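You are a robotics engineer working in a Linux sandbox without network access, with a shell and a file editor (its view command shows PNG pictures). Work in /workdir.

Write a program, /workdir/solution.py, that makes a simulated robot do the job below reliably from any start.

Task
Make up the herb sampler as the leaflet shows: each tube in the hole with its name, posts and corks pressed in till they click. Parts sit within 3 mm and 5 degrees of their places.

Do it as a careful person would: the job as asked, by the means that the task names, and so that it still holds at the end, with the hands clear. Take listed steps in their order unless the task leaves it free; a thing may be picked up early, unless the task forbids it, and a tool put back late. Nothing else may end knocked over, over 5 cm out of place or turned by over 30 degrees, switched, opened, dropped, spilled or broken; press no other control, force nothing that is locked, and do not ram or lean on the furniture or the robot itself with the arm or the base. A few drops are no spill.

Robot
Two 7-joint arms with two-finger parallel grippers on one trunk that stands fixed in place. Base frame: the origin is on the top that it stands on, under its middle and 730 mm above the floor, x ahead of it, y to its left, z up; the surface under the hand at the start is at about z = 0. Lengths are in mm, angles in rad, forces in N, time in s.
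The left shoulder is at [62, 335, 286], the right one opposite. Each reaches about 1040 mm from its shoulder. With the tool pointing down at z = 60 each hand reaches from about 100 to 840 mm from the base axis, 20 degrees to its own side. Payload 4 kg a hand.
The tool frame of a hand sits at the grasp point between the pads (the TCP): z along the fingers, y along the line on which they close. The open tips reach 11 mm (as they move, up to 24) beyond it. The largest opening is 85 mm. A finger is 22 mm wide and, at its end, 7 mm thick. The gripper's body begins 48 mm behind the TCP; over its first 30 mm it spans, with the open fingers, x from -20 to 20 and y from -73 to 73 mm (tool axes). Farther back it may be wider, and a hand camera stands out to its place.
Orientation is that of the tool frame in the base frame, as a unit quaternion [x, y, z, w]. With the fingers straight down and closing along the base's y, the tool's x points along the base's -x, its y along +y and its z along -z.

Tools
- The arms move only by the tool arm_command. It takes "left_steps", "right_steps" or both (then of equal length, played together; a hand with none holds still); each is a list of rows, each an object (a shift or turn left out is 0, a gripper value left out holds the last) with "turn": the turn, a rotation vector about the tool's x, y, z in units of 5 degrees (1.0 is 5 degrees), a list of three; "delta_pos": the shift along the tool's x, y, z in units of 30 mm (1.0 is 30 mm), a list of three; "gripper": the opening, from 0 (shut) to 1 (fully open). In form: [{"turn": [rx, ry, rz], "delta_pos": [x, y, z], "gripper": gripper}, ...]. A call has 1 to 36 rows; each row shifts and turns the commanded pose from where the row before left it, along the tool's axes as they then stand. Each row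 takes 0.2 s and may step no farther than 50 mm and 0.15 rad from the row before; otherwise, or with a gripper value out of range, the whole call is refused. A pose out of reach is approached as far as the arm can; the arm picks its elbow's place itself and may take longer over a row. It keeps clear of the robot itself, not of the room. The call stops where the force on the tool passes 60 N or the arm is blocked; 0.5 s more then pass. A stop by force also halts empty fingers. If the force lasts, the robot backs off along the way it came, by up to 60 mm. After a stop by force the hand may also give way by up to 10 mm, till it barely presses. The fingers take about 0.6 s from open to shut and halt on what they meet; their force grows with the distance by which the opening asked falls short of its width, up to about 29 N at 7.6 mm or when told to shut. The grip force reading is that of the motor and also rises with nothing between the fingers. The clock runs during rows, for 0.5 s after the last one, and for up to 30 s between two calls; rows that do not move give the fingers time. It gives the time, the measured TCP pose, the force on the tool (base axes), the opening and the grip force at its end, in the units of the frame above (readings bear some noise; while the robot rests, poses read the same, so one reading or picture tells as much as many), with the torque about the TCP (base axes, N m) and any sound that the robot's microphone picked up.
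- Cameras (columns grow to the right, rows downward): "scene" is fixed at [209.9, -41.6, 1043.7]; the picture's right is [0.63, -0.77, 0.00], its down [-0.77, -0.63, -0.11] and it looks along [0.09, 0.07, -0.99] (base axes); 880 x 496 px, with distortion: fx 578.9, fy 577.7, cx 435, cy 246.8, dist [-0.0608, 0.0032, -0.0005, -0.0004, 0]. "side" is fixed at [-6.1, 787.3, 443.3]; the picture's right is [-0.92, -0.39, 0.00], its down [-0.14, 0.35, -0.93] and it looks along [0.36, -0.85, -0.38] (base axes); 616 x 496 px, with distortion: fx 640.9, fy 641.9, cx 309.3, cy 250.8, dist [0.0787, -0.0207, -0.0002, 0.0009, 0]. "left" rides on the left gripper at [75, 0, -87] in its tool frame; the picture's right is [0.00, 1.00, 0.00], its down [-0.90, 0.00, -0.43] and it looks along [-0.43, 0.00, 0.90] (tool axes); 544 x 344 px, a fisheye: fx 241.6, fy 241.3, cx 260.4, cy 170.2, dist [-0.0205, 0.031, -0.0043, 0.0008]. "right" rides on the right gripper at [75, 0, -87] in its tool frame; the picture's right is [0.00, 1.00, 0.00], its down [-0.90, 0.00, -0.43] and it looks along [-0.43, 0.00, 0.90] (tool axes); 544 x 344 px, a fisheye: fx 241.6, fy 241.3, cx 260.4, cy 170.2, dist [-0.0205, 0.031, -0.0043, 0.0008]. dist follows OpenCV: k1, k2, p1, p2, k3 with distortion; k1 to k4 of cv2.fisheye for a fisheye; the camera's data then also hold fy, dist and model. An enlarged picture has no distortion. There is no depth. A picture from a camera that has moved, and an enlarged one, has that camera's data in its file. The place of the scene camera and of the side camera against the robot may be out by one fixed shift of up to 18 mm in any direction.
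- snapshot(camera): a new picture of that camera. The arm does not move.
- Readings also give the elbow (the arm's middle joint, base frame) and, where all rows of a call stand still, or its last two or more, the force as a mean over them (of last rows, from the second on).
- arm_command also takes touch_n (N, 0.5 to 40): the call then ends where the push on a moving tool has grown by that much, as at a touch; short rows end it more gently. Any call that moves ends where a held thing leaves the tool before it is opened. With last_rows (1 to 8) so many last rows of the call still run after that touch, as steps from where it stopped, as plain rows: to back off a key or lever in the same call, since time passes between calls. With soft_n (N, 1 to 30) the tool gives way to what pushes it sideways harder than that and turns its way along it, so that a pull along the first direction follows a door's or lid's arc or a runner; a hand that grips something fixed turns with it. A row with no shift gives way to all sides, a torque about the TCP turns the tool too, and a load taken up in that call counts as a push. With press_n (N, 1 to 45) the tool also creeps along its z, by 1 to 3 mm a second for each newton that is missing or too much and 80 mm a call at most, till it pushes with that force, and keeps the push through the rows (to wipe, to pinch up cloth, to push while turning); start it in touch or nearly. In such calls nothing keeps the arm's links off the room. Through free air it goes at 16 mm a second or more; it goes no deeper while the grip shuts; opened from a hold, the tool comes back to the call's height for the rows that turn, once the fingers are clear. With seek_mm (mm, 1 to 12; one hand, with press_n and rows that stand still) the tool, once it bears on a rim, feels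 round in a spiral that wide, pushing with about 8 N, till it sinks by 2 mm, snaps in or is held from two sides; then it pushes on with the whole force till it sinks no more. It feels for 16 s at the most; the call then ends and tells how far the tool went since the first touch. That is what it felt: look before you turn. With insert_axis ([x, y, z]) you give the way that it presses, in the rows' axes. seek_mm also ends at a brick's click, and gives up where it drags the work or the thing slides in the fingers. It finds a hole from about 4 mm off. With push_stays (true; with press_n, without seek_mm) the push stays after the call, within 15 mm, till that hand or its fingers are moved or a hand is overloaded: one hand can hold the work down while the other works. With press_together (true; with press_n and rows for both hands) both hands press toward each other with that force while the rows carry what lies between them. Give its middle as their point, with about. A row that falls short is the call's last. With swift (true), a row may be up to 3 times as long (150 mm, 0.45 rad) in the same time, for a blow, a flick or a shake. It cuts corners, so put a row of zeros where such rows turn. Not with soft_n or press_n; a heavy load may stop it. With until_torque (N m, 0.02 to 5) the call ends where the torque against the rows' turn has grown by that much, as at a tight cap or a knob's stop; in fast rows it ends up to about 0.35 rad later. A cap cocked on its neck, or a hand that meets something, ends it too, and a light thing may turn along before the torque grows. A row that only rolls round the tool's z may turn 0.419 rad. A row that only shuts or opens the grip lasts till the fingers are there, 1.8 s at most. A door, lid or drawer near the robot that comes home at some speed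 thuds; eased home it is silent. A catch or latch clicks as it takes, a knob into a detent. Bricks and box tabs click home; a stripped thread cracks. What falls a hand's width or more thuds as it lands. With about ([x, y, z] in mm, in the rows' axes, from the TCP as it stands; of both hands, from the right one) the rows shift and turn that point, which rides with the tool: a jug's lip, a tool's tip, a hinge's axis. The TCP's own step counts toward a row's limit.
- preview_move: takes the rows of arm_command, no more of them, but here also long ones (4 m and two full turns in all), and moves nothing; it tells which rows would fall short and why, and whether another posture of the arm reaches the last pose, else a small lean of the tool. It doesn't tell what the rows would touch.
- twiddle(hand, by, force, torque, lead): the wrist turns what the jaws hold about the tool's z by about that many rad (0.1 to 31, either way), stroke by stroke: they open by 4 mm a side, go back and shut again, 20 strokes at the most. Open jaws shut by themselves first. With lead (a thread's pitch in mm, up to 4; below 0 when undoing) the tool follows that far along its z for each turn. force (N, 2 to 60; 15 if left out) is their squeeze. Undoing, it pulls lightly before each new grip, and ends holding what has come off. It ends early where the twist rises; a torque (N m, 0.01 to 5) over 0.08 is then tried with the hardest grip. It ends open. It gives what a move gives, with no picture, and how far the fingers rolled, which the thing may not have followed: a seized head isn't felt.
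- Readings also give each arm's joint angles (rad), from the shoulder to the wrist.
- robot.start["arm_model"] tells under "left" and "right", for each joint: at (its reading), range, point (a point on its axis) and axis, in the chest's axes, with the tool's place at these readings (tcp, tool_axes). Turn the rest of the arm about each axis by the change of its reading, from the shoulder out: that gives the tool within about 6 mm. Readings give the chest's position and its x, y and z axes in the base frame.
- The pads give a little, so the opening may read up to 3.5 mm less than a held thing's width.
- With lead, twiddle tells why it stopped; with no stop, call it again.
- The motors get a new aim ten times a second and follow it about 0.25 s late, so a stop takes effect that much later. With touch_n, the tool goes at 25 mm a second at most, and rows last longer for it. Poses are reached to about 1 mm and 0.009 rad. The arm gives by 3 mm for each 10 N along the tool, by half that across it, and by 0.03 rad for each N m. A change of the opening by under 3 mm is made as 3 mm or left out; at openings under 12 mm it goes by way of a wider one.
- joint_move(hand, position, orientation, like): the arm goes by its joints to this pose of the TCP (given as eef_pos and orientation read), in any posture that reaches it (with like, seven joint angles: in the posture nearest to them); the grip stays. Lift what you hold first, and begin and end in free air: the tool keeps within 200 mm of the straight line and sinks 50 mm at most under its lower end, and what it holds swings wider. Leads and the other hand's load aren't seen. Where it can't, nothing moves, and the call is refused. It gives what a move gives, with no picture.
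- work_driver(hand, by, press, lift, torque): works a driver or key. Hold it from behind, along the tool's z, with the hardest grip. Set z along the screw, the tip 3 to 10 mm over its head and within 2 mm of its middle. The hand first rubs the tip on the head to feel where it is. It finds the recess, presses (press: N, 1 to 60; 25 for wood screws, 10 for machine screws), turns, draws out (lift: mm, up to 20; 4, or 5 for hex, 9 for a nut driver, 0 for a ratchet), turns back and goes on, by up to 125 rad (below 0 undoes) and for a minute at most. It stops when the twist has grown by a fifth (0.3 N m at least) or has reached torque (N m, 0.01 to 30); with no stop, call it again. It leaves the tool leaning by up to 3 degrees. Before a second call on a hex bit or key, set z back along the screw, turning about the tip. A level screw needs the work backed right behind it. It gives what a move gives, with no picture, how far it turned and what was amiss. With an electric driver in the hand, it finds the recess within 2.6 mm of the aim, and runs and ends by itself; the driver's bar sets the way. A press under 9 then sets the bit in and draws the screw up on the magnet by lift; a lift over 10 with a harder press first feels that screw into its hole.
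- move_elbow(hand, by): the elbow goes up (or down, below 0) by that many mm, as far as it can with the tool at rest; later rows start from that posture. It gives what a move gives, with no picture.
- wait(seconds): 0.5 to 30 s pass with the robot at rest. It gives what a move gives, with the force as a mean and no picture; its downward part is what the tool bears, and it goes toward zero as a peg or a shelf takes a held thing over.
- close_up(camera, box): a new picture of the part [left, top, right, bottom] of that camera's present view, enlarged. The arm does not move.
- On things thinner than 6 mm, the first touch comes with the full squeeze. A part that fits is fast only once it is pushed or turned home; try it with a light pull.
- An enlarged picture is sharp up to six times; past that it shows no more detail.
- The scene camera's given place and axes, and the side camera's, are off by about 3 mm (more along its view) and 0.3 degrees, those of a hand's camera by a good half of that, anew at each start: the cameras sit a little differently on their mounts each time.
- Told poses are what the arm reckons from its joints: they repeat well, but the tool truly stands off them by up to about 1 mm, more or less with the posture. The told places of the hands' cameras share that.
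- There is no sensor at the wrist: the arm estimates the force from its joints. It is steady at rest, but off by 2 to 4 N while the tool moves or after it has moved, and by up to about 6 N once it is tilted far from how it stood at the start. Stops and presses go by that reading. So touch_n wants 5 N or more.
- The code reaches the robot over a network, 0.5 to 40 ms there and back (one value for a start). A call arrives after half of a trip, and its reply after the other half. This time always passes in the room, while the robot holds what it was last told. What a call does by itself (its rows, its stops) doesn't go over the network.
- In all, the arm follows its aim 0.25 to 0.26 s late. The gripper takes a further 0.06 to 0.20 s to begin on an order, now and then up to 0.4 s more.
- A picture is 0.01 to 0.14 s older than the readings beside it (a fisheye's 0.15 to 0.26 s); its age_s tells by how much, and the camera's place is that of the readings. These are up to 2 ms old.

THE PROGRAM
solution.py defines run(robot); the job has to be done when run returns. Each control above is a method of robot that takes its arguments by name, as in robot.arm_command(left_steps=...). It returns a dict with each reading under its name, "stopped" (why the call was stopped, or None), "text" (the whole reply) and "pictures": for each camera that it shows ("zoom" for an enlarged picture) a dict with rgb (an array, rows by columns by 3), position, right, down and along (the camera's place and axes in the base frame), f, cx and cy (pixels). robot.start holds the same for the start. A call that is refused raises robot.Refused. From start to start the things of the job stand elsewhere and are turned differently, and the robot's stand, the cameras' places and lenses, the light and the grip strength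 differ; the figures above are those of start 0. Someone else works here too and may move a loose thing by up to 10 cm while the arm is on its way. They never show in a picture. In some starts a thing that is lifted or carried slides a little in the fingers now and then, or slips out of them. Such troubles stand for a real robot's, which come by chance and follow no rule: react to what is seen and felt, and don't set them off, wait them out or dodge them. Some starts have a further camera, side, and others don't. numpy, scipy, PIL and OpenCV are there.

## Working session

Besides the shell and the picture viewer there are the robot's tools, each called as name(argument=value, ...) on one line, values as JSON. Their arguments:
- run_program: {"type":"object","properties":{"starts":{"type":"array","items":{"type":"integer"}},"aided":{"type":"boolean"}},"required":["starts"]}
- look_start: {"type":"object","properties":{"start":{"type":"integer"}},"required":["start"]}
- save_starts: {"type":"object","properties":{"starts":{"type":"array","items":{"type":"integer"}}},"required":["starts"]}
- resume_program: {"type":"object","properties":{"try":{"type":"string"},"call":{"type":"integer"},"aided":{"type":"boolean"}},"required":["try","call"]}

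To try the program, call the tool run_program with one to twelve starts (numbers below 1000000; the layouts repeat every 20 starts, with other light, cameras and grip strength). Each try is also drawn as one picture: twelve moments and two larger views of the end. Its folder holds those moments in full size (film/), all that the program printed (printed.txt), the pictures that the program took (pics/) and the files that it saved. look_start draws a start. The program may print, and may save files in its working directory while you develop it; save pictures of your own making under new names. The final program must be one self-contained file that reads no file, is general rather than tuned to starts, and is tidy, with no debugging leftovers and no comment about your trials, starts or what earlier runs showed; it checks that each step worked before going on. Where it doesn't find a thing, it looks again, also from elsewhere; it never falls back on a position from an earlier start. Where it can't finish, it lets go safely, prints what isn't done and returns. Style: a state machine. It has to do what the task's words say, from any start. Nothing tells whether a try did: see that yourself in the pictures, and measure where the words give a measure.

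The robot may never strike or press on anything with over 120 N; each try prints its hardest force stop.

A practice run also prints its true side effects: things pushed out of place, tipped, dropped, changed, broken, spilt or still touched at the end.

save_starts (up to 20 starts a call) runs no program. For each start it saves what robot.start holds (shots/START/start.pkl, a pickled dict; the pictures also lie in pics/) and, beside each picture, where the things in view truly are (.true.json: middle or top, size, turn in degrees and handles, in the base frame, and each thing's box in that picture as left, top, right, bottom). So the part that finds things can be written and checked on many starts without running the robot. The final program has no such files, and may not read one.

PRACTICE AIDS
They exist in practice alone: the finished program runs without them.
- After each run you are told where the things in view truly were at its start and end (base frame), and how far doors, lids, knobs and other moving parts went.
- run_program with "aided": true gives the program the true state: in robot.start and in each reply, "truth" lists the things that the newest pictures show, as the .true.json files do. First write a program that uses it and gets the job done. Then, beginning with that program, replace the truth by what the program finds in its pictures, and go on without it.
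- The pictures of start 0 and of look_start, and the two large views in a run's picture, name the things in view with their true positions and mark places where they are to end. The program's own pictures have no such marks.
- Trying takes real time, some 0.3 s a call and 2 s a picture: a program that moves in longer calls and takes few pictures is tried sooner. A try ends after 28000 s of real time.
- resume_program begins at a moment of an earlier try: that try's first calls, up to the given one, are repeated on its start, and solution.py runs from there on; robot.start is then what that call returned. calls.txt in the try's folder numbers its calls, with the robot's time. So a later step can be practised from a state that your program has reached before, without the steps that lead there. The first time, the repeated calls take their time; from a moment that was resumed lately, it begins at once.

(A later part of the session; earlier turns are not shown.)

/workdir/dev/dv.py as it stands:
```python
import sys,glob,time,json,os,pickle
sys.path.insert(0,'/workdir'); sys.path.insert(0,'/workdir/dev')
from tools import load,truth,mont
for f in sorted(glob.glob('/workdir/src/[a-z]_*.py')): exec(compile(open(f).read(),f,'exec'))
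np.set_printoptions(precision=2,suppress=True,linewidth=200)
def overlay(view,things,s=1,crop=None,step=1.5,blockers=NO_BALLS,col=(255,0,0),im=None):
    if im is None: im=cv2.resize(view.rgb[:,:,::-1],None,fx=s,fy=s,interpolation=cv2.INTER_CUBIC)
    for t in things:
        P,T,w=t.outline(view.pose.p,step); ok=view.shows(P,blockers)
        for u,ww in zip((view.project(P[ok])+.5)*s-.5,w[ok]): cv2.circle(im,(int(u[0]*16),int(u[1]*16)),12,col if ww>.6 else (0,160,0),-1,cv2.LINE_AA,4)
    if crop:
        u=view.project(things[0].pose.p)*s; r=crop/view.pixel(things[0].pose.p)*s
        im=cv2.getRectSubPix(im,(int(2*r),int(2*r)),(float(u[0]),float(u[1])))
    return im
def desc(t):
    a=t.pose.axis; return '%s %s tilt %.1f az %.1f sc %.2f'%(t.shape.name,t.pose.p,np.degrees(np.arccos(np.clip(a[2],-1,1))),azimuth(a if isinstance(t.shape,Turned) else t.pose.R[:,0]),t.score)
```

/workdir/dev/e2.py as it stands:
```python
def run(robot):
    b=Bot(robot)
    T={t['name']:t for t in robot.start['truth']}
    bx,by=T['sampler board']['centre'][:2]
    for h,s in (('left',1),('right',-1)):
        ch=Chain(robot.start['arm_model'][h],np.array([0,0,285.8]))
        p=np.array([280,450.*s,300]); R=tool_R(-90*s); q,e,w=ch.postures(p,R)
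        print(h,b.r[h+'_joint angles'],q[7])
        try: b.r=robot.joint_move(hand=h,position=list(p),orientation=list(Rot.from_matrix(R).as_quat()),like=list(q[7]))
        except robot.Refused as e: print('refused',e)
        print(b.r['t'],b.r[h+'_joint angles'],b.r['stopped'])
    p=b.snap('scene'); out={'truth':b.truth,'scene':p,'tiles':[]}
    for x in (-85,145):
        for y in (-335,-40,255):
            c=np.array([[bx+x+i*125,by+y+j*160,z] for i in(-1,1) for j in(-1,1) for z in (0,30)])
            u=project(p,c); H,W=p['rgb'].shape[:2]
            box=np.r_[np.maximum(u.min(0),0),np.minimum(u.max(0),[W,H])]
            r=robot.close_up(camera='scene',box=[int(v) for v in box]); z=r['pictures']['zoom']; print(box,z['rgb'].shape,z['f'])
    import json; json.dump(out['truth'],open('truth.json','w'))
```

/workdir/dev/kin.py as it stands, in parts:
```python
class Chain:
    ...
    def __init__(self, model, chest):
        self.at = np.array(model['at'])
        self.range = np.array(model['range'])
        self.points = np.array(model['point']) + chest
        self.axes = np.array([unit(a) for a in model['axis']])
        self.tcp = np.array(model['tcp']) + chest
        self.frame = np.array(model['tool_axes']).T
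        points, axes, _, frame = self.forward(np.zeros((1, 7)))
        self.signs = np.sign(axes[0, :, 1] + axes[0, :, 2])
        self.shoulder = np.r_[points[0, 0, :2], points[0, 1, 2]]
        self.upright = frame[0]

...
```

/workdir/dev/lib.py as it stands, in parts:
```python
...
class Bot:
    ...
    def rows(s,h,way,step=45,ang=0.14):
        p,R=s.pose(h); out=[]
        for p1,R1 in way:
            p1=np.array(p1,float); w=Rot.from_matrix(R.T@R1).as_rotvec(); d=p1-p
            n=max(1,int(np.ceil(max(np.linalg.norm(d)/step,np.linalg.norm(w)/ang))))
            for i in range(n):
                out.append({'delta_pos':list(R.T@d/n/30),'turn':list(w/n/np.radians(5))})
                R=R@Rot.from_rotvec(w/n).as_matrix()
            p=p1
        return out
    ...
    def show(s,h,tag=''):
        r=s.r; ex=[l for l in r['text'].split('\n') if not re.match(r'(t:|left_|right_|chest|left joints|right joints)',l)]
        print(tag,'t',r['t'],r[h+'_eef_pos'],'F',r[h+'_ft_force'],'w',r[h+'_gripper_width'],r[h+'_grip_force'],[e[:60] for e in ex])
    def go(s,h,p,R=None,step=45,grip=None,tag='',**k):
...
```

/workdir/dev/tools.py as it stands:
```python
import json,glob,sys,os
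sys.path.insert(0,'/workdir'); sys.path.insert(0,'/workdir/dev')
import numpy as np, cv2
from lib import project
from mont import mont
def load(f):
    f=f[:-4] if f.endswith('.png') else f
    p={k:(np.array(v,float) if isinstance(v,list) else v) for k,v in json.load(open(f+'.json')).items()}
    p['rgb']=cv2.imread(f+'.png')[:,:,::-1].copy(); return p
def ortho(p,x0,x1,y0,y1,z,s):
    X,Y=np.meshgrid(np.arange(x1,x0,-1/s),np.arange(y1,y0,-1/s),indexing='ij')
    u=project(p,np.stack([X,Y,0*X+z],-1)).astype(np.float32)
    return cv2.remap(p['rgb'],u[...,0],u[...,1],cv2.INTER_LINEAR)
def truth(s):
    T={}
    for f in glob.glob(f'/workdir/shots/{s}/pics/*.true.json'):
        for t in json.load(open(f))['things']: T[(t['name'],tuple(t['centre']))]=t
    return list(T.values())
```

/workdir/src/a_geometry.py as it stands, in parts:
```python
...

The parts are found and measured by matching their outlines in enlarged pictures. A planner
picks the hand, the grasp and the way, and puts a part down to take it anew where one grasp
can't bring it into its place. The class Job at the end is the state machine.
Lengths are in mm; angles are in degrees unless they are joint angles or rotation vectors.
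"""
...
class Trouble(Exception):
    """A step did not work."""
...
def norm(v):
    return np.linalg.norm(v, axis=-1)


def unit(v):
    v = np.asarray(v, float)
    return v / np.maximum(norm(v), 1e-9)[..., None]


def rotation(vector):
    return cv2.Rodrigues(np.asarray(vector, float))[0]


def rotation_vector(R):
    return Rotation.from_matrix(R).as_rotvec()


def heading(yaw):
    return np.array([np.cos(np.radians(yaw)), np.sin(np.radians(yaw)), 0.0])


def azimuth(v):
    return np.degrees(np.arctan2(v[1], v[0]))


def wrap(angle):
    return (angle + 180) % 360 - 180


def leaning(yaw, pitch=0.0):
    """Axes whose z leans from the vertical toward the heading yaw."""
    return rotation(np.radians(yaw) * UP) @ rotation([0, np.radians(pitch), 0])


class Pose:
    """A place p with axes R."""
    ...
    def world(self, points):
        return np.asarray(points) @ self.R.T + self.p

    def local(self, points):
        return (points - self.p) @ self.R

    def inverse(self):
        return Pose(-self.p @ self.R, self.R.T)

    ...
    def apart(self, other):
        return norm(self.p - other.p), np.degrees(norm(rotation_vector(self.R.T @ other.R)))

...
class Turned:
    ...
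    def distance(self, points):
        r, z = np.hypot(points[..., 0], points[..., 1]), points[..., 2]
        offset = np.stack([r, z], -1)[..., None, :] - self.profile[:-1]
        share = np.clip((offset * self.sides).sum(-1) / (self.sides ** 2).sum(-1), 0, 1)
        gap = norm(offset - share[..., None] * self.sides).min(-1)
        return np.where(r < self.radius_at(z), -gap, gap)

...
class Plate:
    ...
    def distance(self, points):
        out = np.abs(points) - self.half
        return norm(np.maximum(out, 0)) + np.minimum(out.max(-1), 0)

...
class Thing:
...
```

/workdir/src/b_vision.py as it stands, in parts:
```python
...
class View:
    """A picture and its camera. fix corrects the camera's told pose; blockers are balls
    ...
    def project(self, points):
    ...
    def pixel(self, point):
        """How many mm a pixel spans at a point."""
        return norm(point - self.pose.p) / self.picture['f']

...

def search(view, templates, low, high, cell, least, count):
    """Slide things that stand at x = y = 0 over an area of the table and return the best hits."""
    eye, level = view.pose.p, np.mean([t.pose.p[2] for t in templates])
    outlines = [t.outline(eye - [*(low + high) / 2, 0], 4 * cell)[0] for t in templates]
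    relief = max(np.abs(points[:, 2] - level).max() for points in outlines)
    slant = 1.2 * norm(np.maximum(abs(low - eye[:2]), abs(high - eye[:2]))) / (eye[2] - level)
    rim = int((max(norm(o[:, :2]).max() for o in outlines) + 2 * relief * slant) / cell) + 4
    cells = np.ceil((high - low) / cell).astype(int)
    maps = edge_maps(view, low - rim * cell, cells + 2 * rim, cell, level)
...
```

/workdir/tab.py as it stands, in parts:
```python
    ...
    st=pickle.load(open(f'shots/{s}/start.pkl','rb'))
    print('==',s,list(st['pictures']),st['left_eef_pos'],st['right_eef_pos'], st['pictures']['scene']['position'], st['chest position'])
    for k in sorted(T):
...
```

View /workdir/pics/a.png

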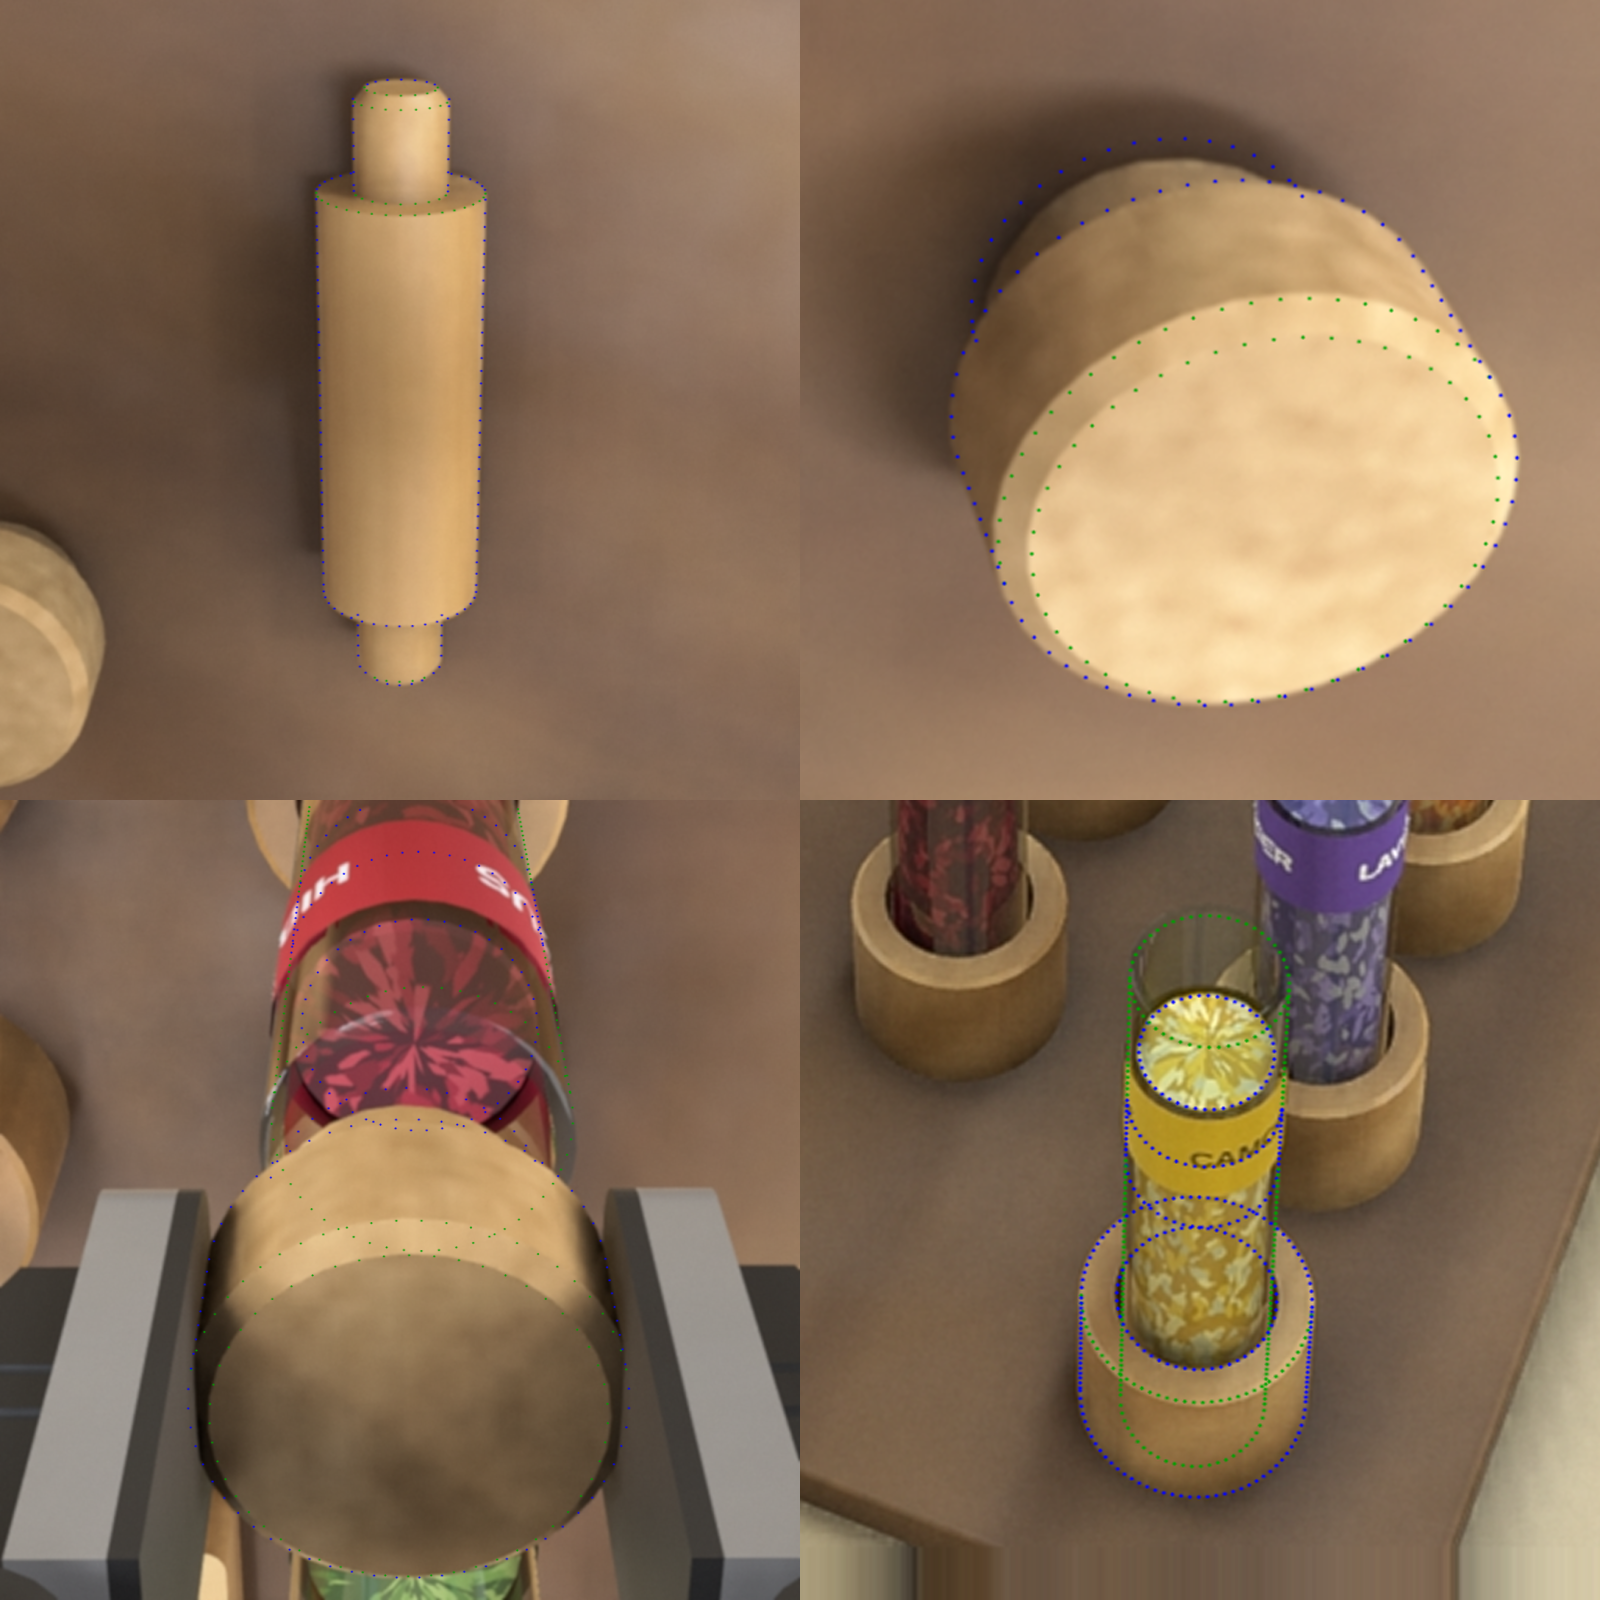

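```bash
cd /workdir/src; cat > c_arm.py <<'E'


# ---------------------------------------------------------------- arms

FULL_OPENING = 85.0
ROW_SHIFT, ROW_TURN, MOST_ROWS = 45.0, 0.14, 36
SWIVELS = np.radians([0, -20, 20, -40, 40])
HIGH_UP = 330.0


class Dropped(Trouble):
    """The held part has left the fingers."""


def tool_axes(yaw, tilt=0.0):
    """The tool with its camera toward the heading yaw + 180 and its wrist leaning toward yaw."""
    return leaning(yaw, tilt) @ np.diag([-1.0, 1.0, -1.0])


def tool_angles(R):
    yaw = azimuth(R[:, 1]) - 90
    return yaw, np.degrees(np.arctan2(-R[:, 2] @ heading(yaw), -R[2, 2]))


def fingertip(opening):
    """How far the fingertips reach beyond the TCP."""
    return np.sqrt(57.15 ** 2 - (opening / 2 - 5.9) ** 2) - 32.85


def hand_balls(opening):
    """Fingers, body, camera and wrist as balls (x, y, z, radius) in the tool's axes."""
    y, tip = opening / 2, fingertip(opening)
    side = [(x, y + 3.5, tip - back, 3.5) for x in (-8.5, 0, 8.5) for back in (2.5, 9, 16, 23, 30)]
    for sign in (-1, 1):
        side += [(11 * sign, y + 8, tip - 45, 9), (5 * sign, y + 23, tip - 52, 11),
                 (11 * sign, y / 2 + 10, tip / 2 - 61, 9)]
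    side += [(0, y / 2 + 42, tip / 2 - 64, 15), (0, 55, -80, 17), (0, 20, -72, 24),
             (48, 24, -175, 33)]
    middle = [(81, 0, -100, 27), (55, 0, -125, 20)] + [(0, 0, -z, 48) for z in range(112, 320, 33)]
    return np.vstack([side, np.array(side) * [1, -1, 1, 1], middle])


def carried(balls, places, axes):
    """The balls for each of many tool poses."""
    centres = places[:, None] + balls[:, :3] @ axes.transpose(0, 2, 1)
    return np.dstack([centres, np.tile(balls[:, 3], (len(places), 1))])


def stacked(poses):
    return np.array([pose.p for pose in poses]), np.array([pose.R for pose in poses])


class Chain:
    """The joints of one arm."""
    UPPER, FORE, WRIST = 420.8, 314.4, 309.5

    def __init__(self, model, chest):
        self.limits = np.array(model['range'])
        moved, points, axes = Pose(chest), [], []
        for angle, point, axis in zip(model['at'], model['point'], model['axis']):
            points.append(moved.world(point))
            axes.append(moved.R @ axis)
            moved = moved @ Pose(point, rotation(-angle * unit(axis))) @ Pose(-np.array(point))
        self.signs = np.sign(np.array(axes)[:, 1:].sum(1))
        self.shoulder = np.r_[points[0][:2], points[1][2]]
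        self.stretched = moved.R @ np.array(model['tool_axes']).T

    def postures(self, places, axes):
        """Joint angles and elbows for each tool pose and each of several elbow places."""
        wrists = (places - self.WRIST * axes[:, :, 2])[:, None]
        span, chord = norm(wrists - self.shoulder)[..., None], unit(wrists - self.shoulder)
        side = unit(np.cross(UP, chord))
        out = np.cos(SWIVELS)[:, None] * np.cross(chord, side) + np.sin(SWIVELS)[:, None] * side
        along = np.clip((span ** 2 + self.UPPER ** 2 - self.FORE ** 2) / (2 * span * self.UPPER),
                        -1, 1)
        upper = along * chord + np.sqrt(1 - along ** 2) * out
        elbows = self.shoulder + self.UPPER * upper
        fore, hinge = unit(wrists - elbows), np.cross(out, chord)
        first, second = (np.stack([np.cross(hinge, z), hinge, z], -1) for z in (upper, fore))
        hand = second.swapaxes(-1, -2) @ (axes @ self.stretched.T)[:, None]
        bend = np.arccos(np.clip((upper * fore).sum(-1, keepdims=True), -1, 1))
        shoulder = self.euler(first, (upper * chord)[..., :2].sum(-1))
        return np.concatenate([shoulder, bend, self.euler(hand, 1)], -1) * self.signs, elbows

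    @staticmethod
    def euler(M, sense):
        """Turns about z, y and z again that make up M, the middle one of the given sense."""
        sign = np.where(sense < 0, -1, 1)
        return np.stack([np.arctan2(sign * M[..., 1, 2], sign * M[..., 0, 2]),
                         sign * np.arccos(np.clip(M[..., 2, 2], -1, 1)),
                         np.arctan2(sign * M[..., 2, 1], -sign * M[..., 2, 0])], -1)

    def best_postures(self, places, axes):
        """For each pose one posture, its elbow, and its room to the joints' ends and dead points."""
        joints, elbows = self.postures(places, axes)
        room = np.minimum(joints - self.limits[:, 0], self.limits[:, 1] - joints).min(-1)
        room = np.minimum(room, np.minimum(abs(joints[..., 3]) - 0.4, abs(joints[..., 5]) - 0.2))
        best = np.arange(len(places)), np.argmax(np.minimum(room, 0.3) - 0.2 * abs(SWIVELS), 1)
        return joints[best], elbows[best], room[best]

    def link_balls(self, elbows, wrists):
        share = np.linspace(0, 1, 5)[:, None, None]
        centres = np.vstack([elbows + 0.6 * share[1:] * (self.shoulder - elbows),
                             elbows + share * (wrists - elbows)]).swapaxes(0, 1)
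        return np.dstack([centres, np.full(centres.shape[:2], 62.0)])


class Room:
    """What the arms have to keep clear of."""
    FAR_WALL, RIGHT_WALL = 410.0, 680.0     # from the board's middle
    MAST = np.array([(0, 0, z, 70.0) for z in range(50, 800, 90)])

    def __init__(self):
        self.things, self.arms, self.board = [], [], None

    def all(self, shape):
        return [thing for thing in self.things if thing.shape is shape]

    def ground(self, point):
        over = (abs(self.board.pose.local(point)[:2]) < BOARD.half[:2] + 1).all()
        return 2 * BOARD.top if over else 0.0

    def clearance(self, balls, skip=()):
        """The least gap between each set of balls and the loose things, 40 mm at most."""
        centres, radii = balls[..., :3], balls[..., 3]
        gaps = np.full(radii.shape, 40.0)
        for thing in self.things:
            if thing not in skip:
                near = norm(centres - thing.pose.p) - radii < thing.shape.size + 40
                gaps[near] = np.minimum(gaps[near], thing.distance(centres[near]) - radii[near])
        return gaps.min(-1)

    def fixed_clearance(self, balls, arm):
        """The same for the table, the board, the walls, the mast and the other arm."""
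        centres = balls[..., :3]
        gaps = centres[..., 2]
        if self.board:
            x, y, _ = np.moveaxis(self.board.pose.local(centres), -1, 0)
            gaps = np.min([gaps, self.board.distance(centres), x + self.RIGHT_WALL,
                           y + self.FAR_WALL], axis=0)
        for ball in np.vstack([self.MAST] + [a.bulk() for a in self.arms if a is not arm]):
            gaps = np.minimum(gaps, norm(centres - ball[:3]) - ball[3])
        return (gaps - balls[..., 3]).min(-1)


class Arm:
    """One arm with its gripper and camera."""

    def __init__(self, robot, name, room):
        self.robot, self.name, self.room = robot, name, room
        self.chain = Chain(robot.start['arm_model'][name], robot.start['chest position'])
        self.load = None        # the held part, its pose in the tool's axes
        self.clicked = False
        self.read(robot.start)
        self.lens = robot.start['pictures'][name]
        self.lens_pose = self.pose
        self.mount_error = Pose()
        side = np.sign(self.chain.shoulder[1])
        self.rest = Pose((370, 470 * side, 300), tool_axes(-110 * side))

    def read(self, reply):
        def value(key):
            return np.array(reply[f'{self.name}_{key}'], float)
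        self.pose = Pose(value('eef_pos'), Rotation.from_quat(value('orientation')).as_matrix())
        self.joints, self.elbow = value('joint angles'), value('elbow')
        self.opening = float(value('gripper_width'))
        self.clicked |= any(text.startswith('heard') and ('snap' in text or 'click' in text)
                            for text in reply.get('text', '').splitlines())

    def balls(self, pose=None):
        return carried(hand_balls(self.opening), *stacked([pose or self.pose]))[0]

    def bulk(self):
        """The whole arm as a few generous balls."""
        spine = self.pose.world([(0, 0, -z) for z in (30, 130, 220, Chain.WRIST)])
        return np.vstack([np.c_[spine, [95, 115, 80, 70]],
                          self.chain.link_balls(self.elbow[None], spine[-1:])[0]])

    # -- moving

    def command(self, rows, **options):
        reply = self.robot.arm_command(**{f'{self.name}_steps': rows}, **options)
        self.read(reply)
        if self.load and (self.opening < 6 or 'left the' in (reply['stopped'] or '')):
            raise Dropped(f'the {self.load.shape.name} slipped out of the {self.name} hand')
        return reply['stopped']

    def rows(self, poses, step=ROW_SHIFT):
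        rows, here = [], self.pose
        for goal in poses:
            turn, shift = rotation_vector(here.R.T @ goal.R), goal.p - here.p
            count = max(1, int(np.ceil(max(norm(shift) / step, norm(turn) / ROW_TURN))))
            for k in range(count):
                axes = here.R @ rotation(turn * k / count)
                rows.append({'delta_pos': (shift @ axes / count / 30).tolist(),
                             'turn': (np.degrees(turn) / count / 5).tolist()})
            here = goal
        return rows

    def move(self, *poses, opening=None):
        """Straight from pose to pose, through free air."""
        rows = self.rows(poses)
        if opening is not None:
            rows[0]['gripper'] = opening / FULL_OPENING
        for first in range(0, len(rows), MOST_ROWS):
            stopped = self.command(rows[first:first + MOST_ROWS])
            if stopped:
                raise Trouble(f'the {self.name} arm stopped: {stopped}')
        if self.pose.apart(poses[-1])[0] > 3:
            self.command(self.rows(poses[-1:])[:MOST_ROWS])

    def rise(self, height):
        self.move(self.pose.moved(height * UP))

    def feel(self, goal, force, step):
        """Slowly toward a pose; tells whether the tool met something on the way."""
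        step = max(step, norm(goal.p - self.pose.p) / (MOST_ROWS - 1))
        return bool(self.command(self.rows([goal], step), touch_n=force))

    def grip(self, opening):
        self.command([{'gripper': opening / FULL_OPENING}])

    def swing(self, goal):
        """To a pose by the joints, into the posture that the plans count on."""
        joints, _ = self.chain.postures(*stacked([goal]))
        for posture in joints[0]:
            try:
                self.read(self.robot.joint_move(
                    hand=self.name, position=goal.p.tolist(), like=posture.tolist(),
                    orientation=Rotation.from_matrix(goal.R).as_quat().tolist()))
                return True
            except self.robot.Refused:
                continue
        return False

    def twisted(self):
        """Whether the joints are far from the posture that the plans count on."""
        joints, _ = self.chain.postures(*stacked([self.pose]))
        return abs(joints[0] - self.joints).max(1).min() > 1.5

    def travel(self, goal, opening=None):
        """To a pose over whatever is in the way."""
        for path in itertools.islice(self.paths(goal, max(opening or 0, self.opening)), 3):
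            if self.can_follow(path):
                self.move(*path, opening=opening)
                break
        if not self.is_at(goal):
            self.detour(goal)
            self.move(goal, opening=opening)
        if not self.is_at(goal):
            raise Trouble(f'the {self.name} arm did not get to {goal.p.round()}')

    def is_at(self, goal):
        gap, angle = self.pose.apart(goal)
        return gap < 5 and angle < 3

    def can_follow(self, path):
        rows = self.rows(path)
        try:
            reply = self.robot.preview_move(**{f'{self.name}_steps': rows[:MOST_ROWS]})
        except self.robot.Refused:
            return False
        return 'would fall short' not in reply['text']

    def detour(self, goal):
        """High up and upright, then by the joints to above the goal."""
        start, above = (Pose([*pose.p[:2], max(pose.p[2], HIGH_UP)], pose.R)
                        for pose in (self.pose, goal))
        self.move(start)
        if not self.swing(above):
            self.move(Pose(start.p, tool_axes(tool_angles(start.R)[0])))
            upright = Pose(above.p, tool_axes(tool_angles(goal.R)[0]))
            if not (self.swing(upright) or self.swing(self.rest) and self.swing(upright)):
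                raise Trouble(f'the {self.name} arm finds no way to {goal.p.round()}')
            self.move(above)

    # -- planning

    def paths(self, goal, opening):
        """Clear ways to a pose, the lowest first: up, across while turning, and down."""
        (yaw, tilt), (end_yaw, end_tilt) = tool_angles(self.pose.R), tool_angles(goal.R)
        short = wrap(end_yaw - yaw)
        lowest = max(self.pose.p[2], goal.p[2])
        for height, upright, turn in itertools.product(
                np.arange(lowest, max(lowest, HIGH_UP) + 1, 25), (0, 1),
                (short, short - np.copysign(360, short))):
            start, end = (np.r_[pose.p[:2], height] for pose in (self.pose, goal))
            sweep = abs(tilt) + abs(end_tilt) if upright else abs(end_tilt - tilt)
            count = 1 + int(max(norm(end - start) / 42, np.hypot(turn, 1.6 * sweep) / 7.5))
            across = [Pose(start + s * (end - start), tool_axes(
                yaw + s * turn, (tilt + s * (end_tilt - tilt)) * (1 - upright * np.sin(np.pi * s))))
                for s in np.linspace(0, 1, count + 1)]
            if self.is_clear(across, goal, opening):
                yield (across[:1] if height > self.pose.p[2] + 1 else []) + across[1:-1] + (
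                    across[-1:] if height > goal.p[2] + 1 else []) + [goal]

    def is_clear(self, across, goal, opening):
        up, down = ([Pose(p, pose.R) for p in np.linspace(a.p, b.p, 5)] for a, b, pose in (
            (self.pose, across[0], self.pose), (across[-1], goal, goal)))
        between = [Pose((a.p + b.p) / 2, a.R) for a, b in zip(across, across[1:])]
        places, axes = stacked(up + across + down)
        joints, elbows, room = self.chain.best_postures(places, axes)
        roll = np.unwrap(np.r_[self.joints[6], joints[:, 6]])
        if room[5:].min() < 0.03 or abs(roll[6:]).max() > 3.0:
            return False
        hand = hand_balls(opening)
        balls = np.hstack([carried(hand, places, axes),
                           self.chain.link_balls(elbows, places - Chain.WRIST * axes[:, :, 2])])
        if min(self.room.clearance(balls[1:]).min(),
               self.room.fixed_clearance(balls[1:], self).min()) < 0:
            return False
        balls = carried(np.vstack([hand, self.load.balls()]) if self.load else hand,
                        *stacked(across + between))
        return min(self.room.clearance(balls).min(),
                   self.room.fixed_clearance(balls, self).min()) > 14

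    def costs(self, poses, opening, skip=(), back=None):
        """How awkward each tool pose is, infinite where it can't be taken. The hand comes in
        along its fingers from a distance back, or else from above."""
        places, axes = stacked(poses)
        way_in = 40 * UP if back is None else -back * axes[:, :, 2]
        joints, elbows, room = self.chain.best_postures(places, axes)
        room = np.minimum(room, self.chain.best_postures(places + way_in, axes)[2])
        costs = np.full(len(poses), np.inf)
        ok = room > 0.1
        if ok.any():
            links = self.chain.link_balls(elbows, places - Chain.WRIST * axes[:, :, 2])
            balls = np.hstack([links[ok]] + [carried(hand_balls(opening), (places + s * way_in)[ok],
                                                     axes[ok]) for s in (0, 0.4, 1)])
            gap = self.room.clearance(balls, skip)
            free = (gap > 1.5) & (self.room.fixed_clearance(balls, self) > 0)
            costs[ok] = np.where(free, 3 * np.maximum(1 - gap / 12, 0) ** 2, np.inf)
        backward = np.maximum(0.25 - joints[:, 1] * self.chain.signs[1], 0)
        return costs + 6 * np.maximum(0.5 - room, 0) ** 2 + 2 * backward

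    def effort(self, poses):
        """How far the joints have to go to each pose."""
        return norm(self.chain.best_postures(*stacked(poses))[0] - self.joints)
E
cd /workdir; cat > dev/t2.py <<'E'
from dv import *
class Fake:
    Refused=KeyError
for s in range(20):
    r=Fake(); r.start=pickle.load(open(f'/workdir/shots/{s}/start.pkl','rb'))
    room=Room(); room.arms=[Arm(r,n,room) for n in('left','right')]
    for a in room.arms:
        j,e=a.chain.postures(*stacked([a.pose])); k=np.argmin(abs(j[0]-a.joints).max(1))
        t0=time.time(); p=next(a.paths(a.rest,85),None)
        print(s,a.name,a.pose.p,a.joints,'sw',k,abs(j[0,k]-a.joints).max().round(2),a.twisted(),p and len(p),round(time.time()-t0,2))
for a in room.arms: print(a.chain.best_postures(*stacked([a.rest])),a.chain.shoulder)
E
cd dev; python3 t2.py
```

```text
0 left [363.6  98.5 354.4] [ 0.36  0.18 -0.35  1.51  0.07  1.46  2.42] sw 0 0.35 False 35 0.01
0 right [ 494.1 -225.9  272.2] [-0.41  0.57 -1.06  1.51  0.5   1.36  2.45] sw 3 0.16 False 35 0.01
1 left [366.   87.9 357.4] [ 0.43  0.2  -0.3   1.48  0.06  1.47  2.41] sw 0 0.3 False 35 0.01
1 right [ 419.4 -345.7  335.5] [ 2.03 -0.66  1.35  1.67  0.64  1.63  2.45] sw 1 3.04 True None 0.0
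2 left [439.4 135.6 267.6] [ 0.12  0.36 -0.49  1.59  0.18  1.23  2.5 ] sw 2 0.31 False 35 0.01
2 right [ 476.6 -261.7  284.8] [-0.6   0.58 -1.24  1.55  0.55  1.41  2.45] sw 3 0.07 False 35 0.01
3 left [466.9 278.2 315.7] [-0.6   0.44 -1.1   1.52  0.39  1.42  2.63] sw 2 0.19 False 35 0.01
3 right [ 431.  -161.8  285.4] [-0.08  0.34 -0.69  1.61  0.22  1.28  2.5 ] sw 1 0.2 False 35 0.01
4 left [425.  176.  296.6] [-0.26  0.35 -0.9   1.61  0.28  1.32  2.46] sw 2 0.05 False 35 0.01
4 right [ 456.1 -296.1  304.5] [-0.78  0.65 -1.51  1.58  0.65  1.52  2.4 ] sw 3 0.13 False 35 0.01
5 left [432.3 157.  336.6] [-0.17  0.35 -0.85  1.46  0.26  1.45  2.45] sw 2 0.06 False 35 0.01
5 right [ 463.5 -284.2  349.9] [-0.7   0.52 -1.35  1.44  0.51  1.58  2.52] sw 3 0.05 False 35 0.01
6 left [367.6  79.5 338. ] [ 0.48  0.22 -0.25  1.52  0.06  1.41  2.4 ] sw 0 0.25 False 35 0.01
6 right [ 418.1 -191.   332.8] [-0.29  0.27 -0.87  1.56  0.21  1.41  2.56] sw 1 0.2 False 35 0.01
7 left [538.  76. 356.] [ 0.32  0.6  -0.36  0.9   0.2   1.67  2.53] sw 2 0.15 False 35 0.01
7 right [ 458.4 -292.5  296.2] [-0.76  0.66 -1.5   1.59  0.66  1.51  2.38] sw 3 0.13 False 35 0.01
8 left [426.5 172.2 339. ] [-0.12  0.28 -0.71  1.5   0.18  1.43  2.55] sw 2 0.26 False 35 0.01
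8 right [ 439.1 -136.7  300. ] [ 0.    0.36 -0.66  1.51  0.23  1.34  2.45] sw 1 0.17 False 34 0.01
9 left [459.5  10.3 361.4] [ 0.66  0.49 -0.02  1.04  0.01  1.62  2.46] sw 0 0.02 False 35 0.01
9 right [ 462.2 -424.   278.8] [ 0.45  0.36  0.96  1.65 -0.31  1.29 -2.58] sw 2 0.1 False 16 0.0
10 left [430.5 161.2 326.9] [ 0.06  0.27 -0.49  1.51  0.13  1.39  2.59] sw 2 0.43 False 35 0.01
10 right [ 416.6 -194.9  357.3] [-0.43  0.32 -1.09  1.49  0.28  1.5   2.48] sw 1 0.04 False 35 0.01
11 left [541.2  44.5 296.9] [ 0.36  0.66 -0.38  1.    0.23  1.52  2.46] sw 2 0.12 False 35 0.01
11 right [ 461.  -424.3  319. ] [ 0.57  0.39  1.16  1.55 -0.36  1.43 -2.52] sw 4 0.21 False 16 0.0
12 left [540.4  55.7 286.2] [ 0.31  0.65 -0.42  1.06  0.25  1.48  2.46] sw 2 0.09 False 35 0.01
12 right [ 512.9 -545.5  252.4] [-0.02  0.56  0.71  1.39 -0.37  1.32 -2.39] sw 2 0.11 False 16 0.0
13 left [506.5 311.7 274.6] [-0.59  0.55 -1.03  1.5   0.48  1.36  2.67] sw 4 0.2 False None 0.01
13 right [ 444.8 -116.5  269.4] [ 0.09  0.41 -0.61  1.54  0.24  1.26  2.41] sw 1 0.16 False 35 0.01
14 left [443.5 121.6 263.8] [ 0.02  0.43 -0.7   1.56  0.29  1.25  2.37] sw 2 0.07 False 35 0.01
14 right [ 475.6 -262.8  290.5] [-0.6   0.57 -1.25  1.54  0.55  1.42  2.46] sw 3 0.06 False 35 0.01
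15 left [488.6 237.  267.4] [-0.52  0.67 -1.29  1.54  0.65  1.42  2.33] sw 4 0.07 False 35 0.01
15 right [ 427.5 -170.2  283. ] [-0.19  0.35 -0.81  1.63  0.26  1.27  2.47] sw 1 0.11 False 35 0.01
16 left [453.6  72.5 351.2] [ 0.28  0.43 -0.5   1.23  0.2   1.53  2.4 ] sw 2 0.19 False 35 0.01
16 right [ 546.  -373.8  261.9] [ 0.45  0.56  0.91  1.43 -0.45  1.36 -2.66] sw 4 0.2 False 16 0.0
17 left [439.4 135.5 289.8] [ 0.1   0.35 -0.53  1.54  0.18  1.3   2.5 ] sw 2 0.29 False 35 0.01
17 right [ 482.8 -249.7  290.2] [-0.55  0.58 -1.22  1.52  0.54  1.42  2.44] sw 3 0.07 False 35 0.01
18 left [469.8 273.2 279.4] [-0.32  0.34 -0.63  1.6   0.21  1.26  2.8 ] sw 2 0.23 False 35 0.01
18 right [458.1 -43.1 254.6] [ 0.41  0.5  -0.34  1.4   0.17  1.27  2.38] sw 1 0.28 False 35 0.01
19 left [423.3 179.1 319.8] [-0.11  0.27 -0.65  1.57  0.16  1.36  2.58] sw 2 0.34 False 35 0.01
19 right [ 383.1 -254.7  359.1] [ 2.14 -0.5   1.33  1.67  0.48  1.59  2.32] sw 0 1.91 True 35 0.01
(array([[-0.42,  0.1 ,  0.  ,  1.78, -0.  ,  1.26, -0.8 ]]), array([[ 96.81, 346.8 , 704.56]]), array([0.75])) [ 60.  330.2 285.7]
(array([[-0.42,  0.1 , -0.  ,  1.78,  0.  ,  1.26, -0.8 ]]), array([[  96.94, -346.51,  704.54]]), array([0.75])) [  60.  -329.8  285.7]
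```

```bash
cd /workdir/src; python3 - <<'E'
s=open('c_arm.py').read()
s=s.replace("""        side = np.sign(self.chain.shoulder[1])
        self.rest = Pose((370, 470 * side, 300), tool_axes(-110 * side))
""","""        self.rest = np.array([380, np.copysign(460, self.chain.shoulder[1]), 300])
""")
s=s.replace("""            if not (self.swing(upright) or self.swing(self.rest) and self.swing(upright)):
""","""            if not (self.swing(upright) or self.swing(self.pick_yaw(self.rest))
                    and self.swing(upright)):
""")
s=s.replace("""    def is_at(self, goal):""","""    def park(self):
        \"\"\"Out of the way of the other arm and of the scene camera.\"\"\"
        if self.twisted():
            self.detour(self.pick_yaw(self.rest))
        if norm(self.pose.p - self.rest) > 40:
            self.travel(self.pick_yaw(self.rest))

    def is_at(self, goal):""")
s+='''
    def pick_yaw(self, place):
        """The handiest upright tool pose at a place."""
        poses = [Pose(place, tool_axes(yaw)) for yaw in range(0, 360, 15)]
        return poses[np.argmin(self.costs(poses, self.opening) + 0.2 * self.effort(poses))]

    # -- looking

    def look(self, points, margin):
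        """An enlarged picture of the given points and margin mm around them."""
        self.read(self.robot.wait(seconds=0.5))
        lens = View(self.lens, self.pose @ self.lens_pose.inverse())
        balls = self.balls()
        return View(enlarged(self.robot, self.name, lens, points, margin),
                    self.pose @ self.mount_error @ self.pose.inverse(),
                    balls[norm(balls[:, :3] - lens.pose.p) > 45])
'''
open('c_arm.py','w').write(s)
s=open('b_vision.py').read()
s=s.replace('''def search(view''','''def enlarged(robot, camera, lens, points, margin):
    """A close-up of the part of a camera's present view, lens, that holds the points."""
    points = np.reshape(points, (-1, 3))
    pixels = np.clip(lens.project(points), 0, lens.size)
    border = max(margin / lens.pixel(points.mean(0)), 4)
    low = np.maximum(pixels.min(0) - border, 0)
    high = np.minimum(pixels.max(0) + border, lens.size)
    return robot.close_up(camera=camera, box=[int(v) for v in (*low, *high)])['pictures']['zoom']


def search(view''')
open('b_vision.py','w').write(s)
E
cat > /workdir/dev/collect.py <<'E'

import pickle
def from_truth(t):
    n=t['name']; c=np.array(t['centre'],float); yaw=t['yaw']
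    if 'board' in n: return Thing(BOARD,Pose([*c[:2],5],leaning(90)))
    if 'base' in n: return Thing(BASE,Pose(c,leaning(yaw)))
    if 'rail' in n: return Thing(RAIL,Pose(c,leaning(yaw)))
    if 'leaflet' in n: return Thing(LEAFLET,Pose(c,leaning(yaw+90,-55)@leaning(90)))
    if 'tube' in n: return Thing(TUBE,Pose(c))
    if 'post' in n: return Thing(POST,Pose(c,leaning(yaw+90,90)))
    if 'cork' in n: return Thing(CORK,Pose(c,leaning(yaw+90,t['tilt'])))
def run(robot):
    room=Room(); room.arms=L,R=[Arm(robot,n,room) for n in('left','right')]
    out={'looks':[]}
    for a in room.arms:
        a.park(); print(a.name,a.pose.p,a.joints)
    r=robot.snapshot(camera='scene'); out['truth']=r['truth']; out['scene']=r['pictures']['scene']
    T=[from_truth(t) for t in r['truth']]
    room.board=[t for t in T if t.shape is BOARD][0]; room.things=[t for t in T if t.shape is not BOARD]
    lens=View(out['scene']); out['tiles']=[]
    for x in (-300,0,300):
      for y in (-95,75):
        out['tiles'].append(enlarged(robot,'scene',lens,room.board.pose.world([(x-50+i*150,y-30+j*90,0) for i in(-1,1) for j in(-1,1)]),20))
    def keep(a,tag,v): out['looks'].append(dict(hand=a.name,tag=tag,picture=v.picture,tool=(a.pose.p,a.pose.R),opening=a.opening))
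    base=room.all(BASE)[0]
    corners=base.pose.world([(x,y,11) for x in(-135,135) for y in(-32,32)])
    for a in room.arms:
        P=base.pose.p*[1,1,0]+[30,0,0]
        s=1 if a is L else -1
        for k,(yaw,z) in enumerate(((0,180),(s*90,180),(180,180),(180,100))):
            goal=Pose(P+z*UP,tool_axes(yaw)); a.travel(goal); print(a.name,'cal',a.pose.p,a.joints)
            keep(a,'cal',a.look(corners,5))
        for t in room.all(TUBE)[:2] if a is L else room.all(POST)+room.all(CORK)+room.all(RAIL):
            tilts=(45,) if t.shape is POST else (0,) if t.shape is not CORK or t.pose.axis[2]>.9 else (30,)
            for tl in (tilts,(0,15,-15)):
                poses=[Pose(t.pose.p+t.shape.top*UP*(t.shape is TUBE)-75*tool_axes(y,ti)[:,2],tool_axes(y,ti)) for y in range(0,360,30) for ti in tl]
                c=a.costs(poses,44,back=10)+.3*a.effort(poses)
                if np.isfinite(c.min()): break
            try: a.travel(poses[np.argmin(c)],opening=44)
            except Trouble as e: print('TROUBLE',e); continue
            print(a.name,t.shape.name,a.pose.p,np.round(tool_angles(a.pose.R)),a.joints)
            keep(a,(t.shape.name,t.pose.p),a.look(t.balls()[:,:3],35))
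        a.park()
    pickle.dump(out,open('data.pkl','wb'))
E
cd /workdir; cat src/[abc]_*.py dev/collect.py > solution.py
```

```text
(no output)
```

run_program(starts=[1,7], aided=true)

```text
start 1: the program crashed; ended at 10 s after 5 calls; force stops 0; side effects: none; picture: runs/015_start1/film.png
truly, at the start (base frame, mm): rack rail middle [390.0, -10.0, 16.0], turned -90.0 degrees; mint tube middle [330.0, 190.0, 68.0], turned -120.0 degrees; camomile tube middle [260.0, 310.0, 68.0], turned -105.0 degrees; hibiscus tube middle [330.0, 250.0, 68.0], turned -90.0 degrees; lavender tube middle [260.0, 250.0, 68.0], turned -75.0 degrees; marigold tube middle [260.0, 190.0, 68.0], turned -60.0 degrees; rack post middle [438.0, -151.0, 19.0], turned 106.0 degrees; rack post middle [315.0, -296.0, 19.0], turned 116.0 degrees; cork stopper middle [370.0, -237.0, 23.0], turned 92.0 degrees; cork stopper middle [362.0, -328.0, 23.0], turned -114.0 degrees; cork stopper middle [433.0, -286.0, 23.0], turned 21.0 degrees; cork stopper middle [320.0, -210.0, 23.0], turned -90.0 degrees; cork stopper middle [461.0, -345.0, 13.0], turned 89.0 degrees; rack base middle [270.0, -10.0, 21.0], turned -90.0 degrees; sampler board middle [330.0, -10.0, 19.0], turned -90.0 degrees; herb sampler leaflet middle [615.0, 34.0, 133.0], turned -92.0 degrees
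truly, at the end (base frame, mm): rack rail middle [390.0, -10.0, 16.0], turned -90.0 degrees; mint tube middle [330.0, 190.0, 68.0], turned -120.0 degrees; camomile tube middle [260.0, 310.0, 68.0], turned -105.0 degrees; hibiscus tube middle [330.0, 250.0, 68.0], turned -90.0 degrees; lavender tube middle [260.0, 250.0, 68.0], turned -75.0 degrees; marigold tube middle [260.0, 190.0, 68.0], turned -60.0 degrees; rack post middle [438.0, -151.0, 19.0], turned 106.0 degrees; rack post middle [315.0, -296.0, 19.0], turned 116.0 degrees; cork stopper middle [370.0, -237.0, 23.0], turned 92.0 degrees; cork stopper middle [362.0, -328.0, 23.0], turned -114.0 degrees; cork stopper middle [433.0, -286.0, 23.0], turned 21.0 degrees; cork stopper middle [320.0, -210.0, 23.0], turned -90.0 degrees; cork stopper middle [461.0, -345.0, 13.0], turned 89.0 degrees
left [380.2 460.5 300.1] [-0.195  0.11   0.218  1.768 -0.023  1.272  2.513]
right [ 380.  -460.5  330.2] [-0.319  0.086  0.08   1.695 -0.007  1.356  2.492]
Traceback (most recent call last):
  File "solution.py", line 851, in run
    room.board=[t for t in T if t.shape is BOARD][0]; room.things=[t for t in T if t.shape is not BOARD]
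               ~~~~~~~~~~~~~~~~~~~~~~~~~~~~~~~~~~^^^
IndexError: list index out of range

start 7: the program crashed; ended at 5 s after 5 calls; force stops 0; side effects: none; picture: runs/015_start7/film.png
truly, at the start (base frame, mm): rack rail middle [366.0, -13.0, 16.0], turned 93.0 degrees; mint tube middle [330.0, 240.0, 68.0], turned -120.0 degrees; camomile tube middle [260.0, 360.0, 68.0], turned -105.0 degrees; hibiscus tube middle [330.0, 300.0, 68.0], turned -90.0 degrees; lavender tube middle [260.0, 300.0, 68.0], turned -75.0 degrees; marigold tube middle [260.0, 240.0, 68.0], turned -60.0 degrees; rack post middle [438.0, -42.0, 19.0], turned -137.0 degrees; rack post middle [429.0, -188.0, 19.0], turned 167.0 degrees; cork stopper middle [254.0, -211.0, 23.0], turned 180.0 degrees; cork stopper middle [403.0, -334.0, 13.0], turned 5.0 degrees; cork stopper middle [260.0, -266.0, 23.0], turned 39.0 degrees; cork stopper middle [449.0, 14.0, 23.0], turned -21.0 degrees; cork stopper middle [292.0, -314.0, 23.0], turned -85.0 degrees; herb sampler leaflet middle [599.0, -55.0, 133.0], turned -86.0 degrees; sampler board middle [330.0, 40.0, 19.0], turned -90.0 degrees; rack base middle [270.0, 40.0, 21.0], turned -90.0 degrees
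truly, at the end (base frame, mm): rack rail middle [366.0, -13.0, 16.0], turned 93.0 degrees; mint tube middle [330.0, 240.0, 68.0], turned -120.0 degrees; camomile tube middle [260.0, 360.0, 68.0], turned -105.0 degrees; hibiscus tube middle [330.0, 300.0, 68.0], turned -90.0 degrees; lavender tube middle [260.0, 300.0, 68.0], turned -75.0 degrees; marigold tube middle [260.0, 240.0, 68.0], turned -60.0 degrees; rack post middle [438.0, -42.0, 19.0], turned -137.0 degrees; rack post middle [429.0, -188.0, 19.0], turned 167.0 degrees; cork stopper middle [254.0, -211.0, 23.0], turned 180.0 degrees; cork stopper middle [403.0, -334.0, 13.0], turned 5.0 degrees; cork stopper middle [260.0, -266.0, 23.0], turned 39.0 degrees; cork stopper middle [449.0, 14.0, 23.0], turned -21.0 degrees; cork stopper middle [292.0, -314.0, 23.0], turned -85.0 degrees
left [379.5 459.5 300.4] [-3.960e-01  1.080e-01 -5.000e-03  1.766e+00 -2.000e-03  1.269e+00
  2.485e+00]
right [ 379.4 -460.4  300.2] [-1.426  0.586 -1.634  1.742  0.586  1.461  2.327]
Traceback (most recent call last):
  File "solution.py", line 851, in run
    room.board=[t for t in T if t.shape is BOARD][0]; room.things=[t for t in T if t.shape is not BOARD]
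               ~~~~~~~~~~~~~~~~~~~~~~~~~~~~~~~~~~^^^
IndexError: list index out of range
```

```bash
cd /workdir/src; python3 - <<'E'
s=open('c_arm.py').read()
s=s.replace("""        \"\"\"To a pose over whatever is in the way.\"\"\"
""","""        \"\"\"To a pose over whatever is in the way.\"\"\"
        self.raise_elbow()
""")
s=s.replace("""    def travel(self""","""    def raise_elbow(self):
        top = self.chain.postures(*stacked([self.pose]))[1][0, 0]
        if norm(top - self.elbow) > 110:
            self.read(self.robot.move_elbow(hand=self.name, by=float(top[2] - self.elbow[2])))

    def travel(self""")
open('c_arm.py','w').write(s)
s=open('../dev/collect.py').read()
s=s.replace("T=[from_truth(t) for t in r['truth']]","out['truth']=r['truth']+[t for t in robot.start['truth'] if t['name'] not in [u['name'] for u in r['truth']]]; T=[from_truth(t) for t in out['truth']]")
s=s.replace("import pickle","import pickle\nnp.set_printoptions(precision=2,suppress=True,linewidth=200)")
open('../dev/collect.py','w').write(s)
E
cd /workdir; cat src/[abc]_*.py dev/collect.py > solution.py
```

```text
(no output)
```

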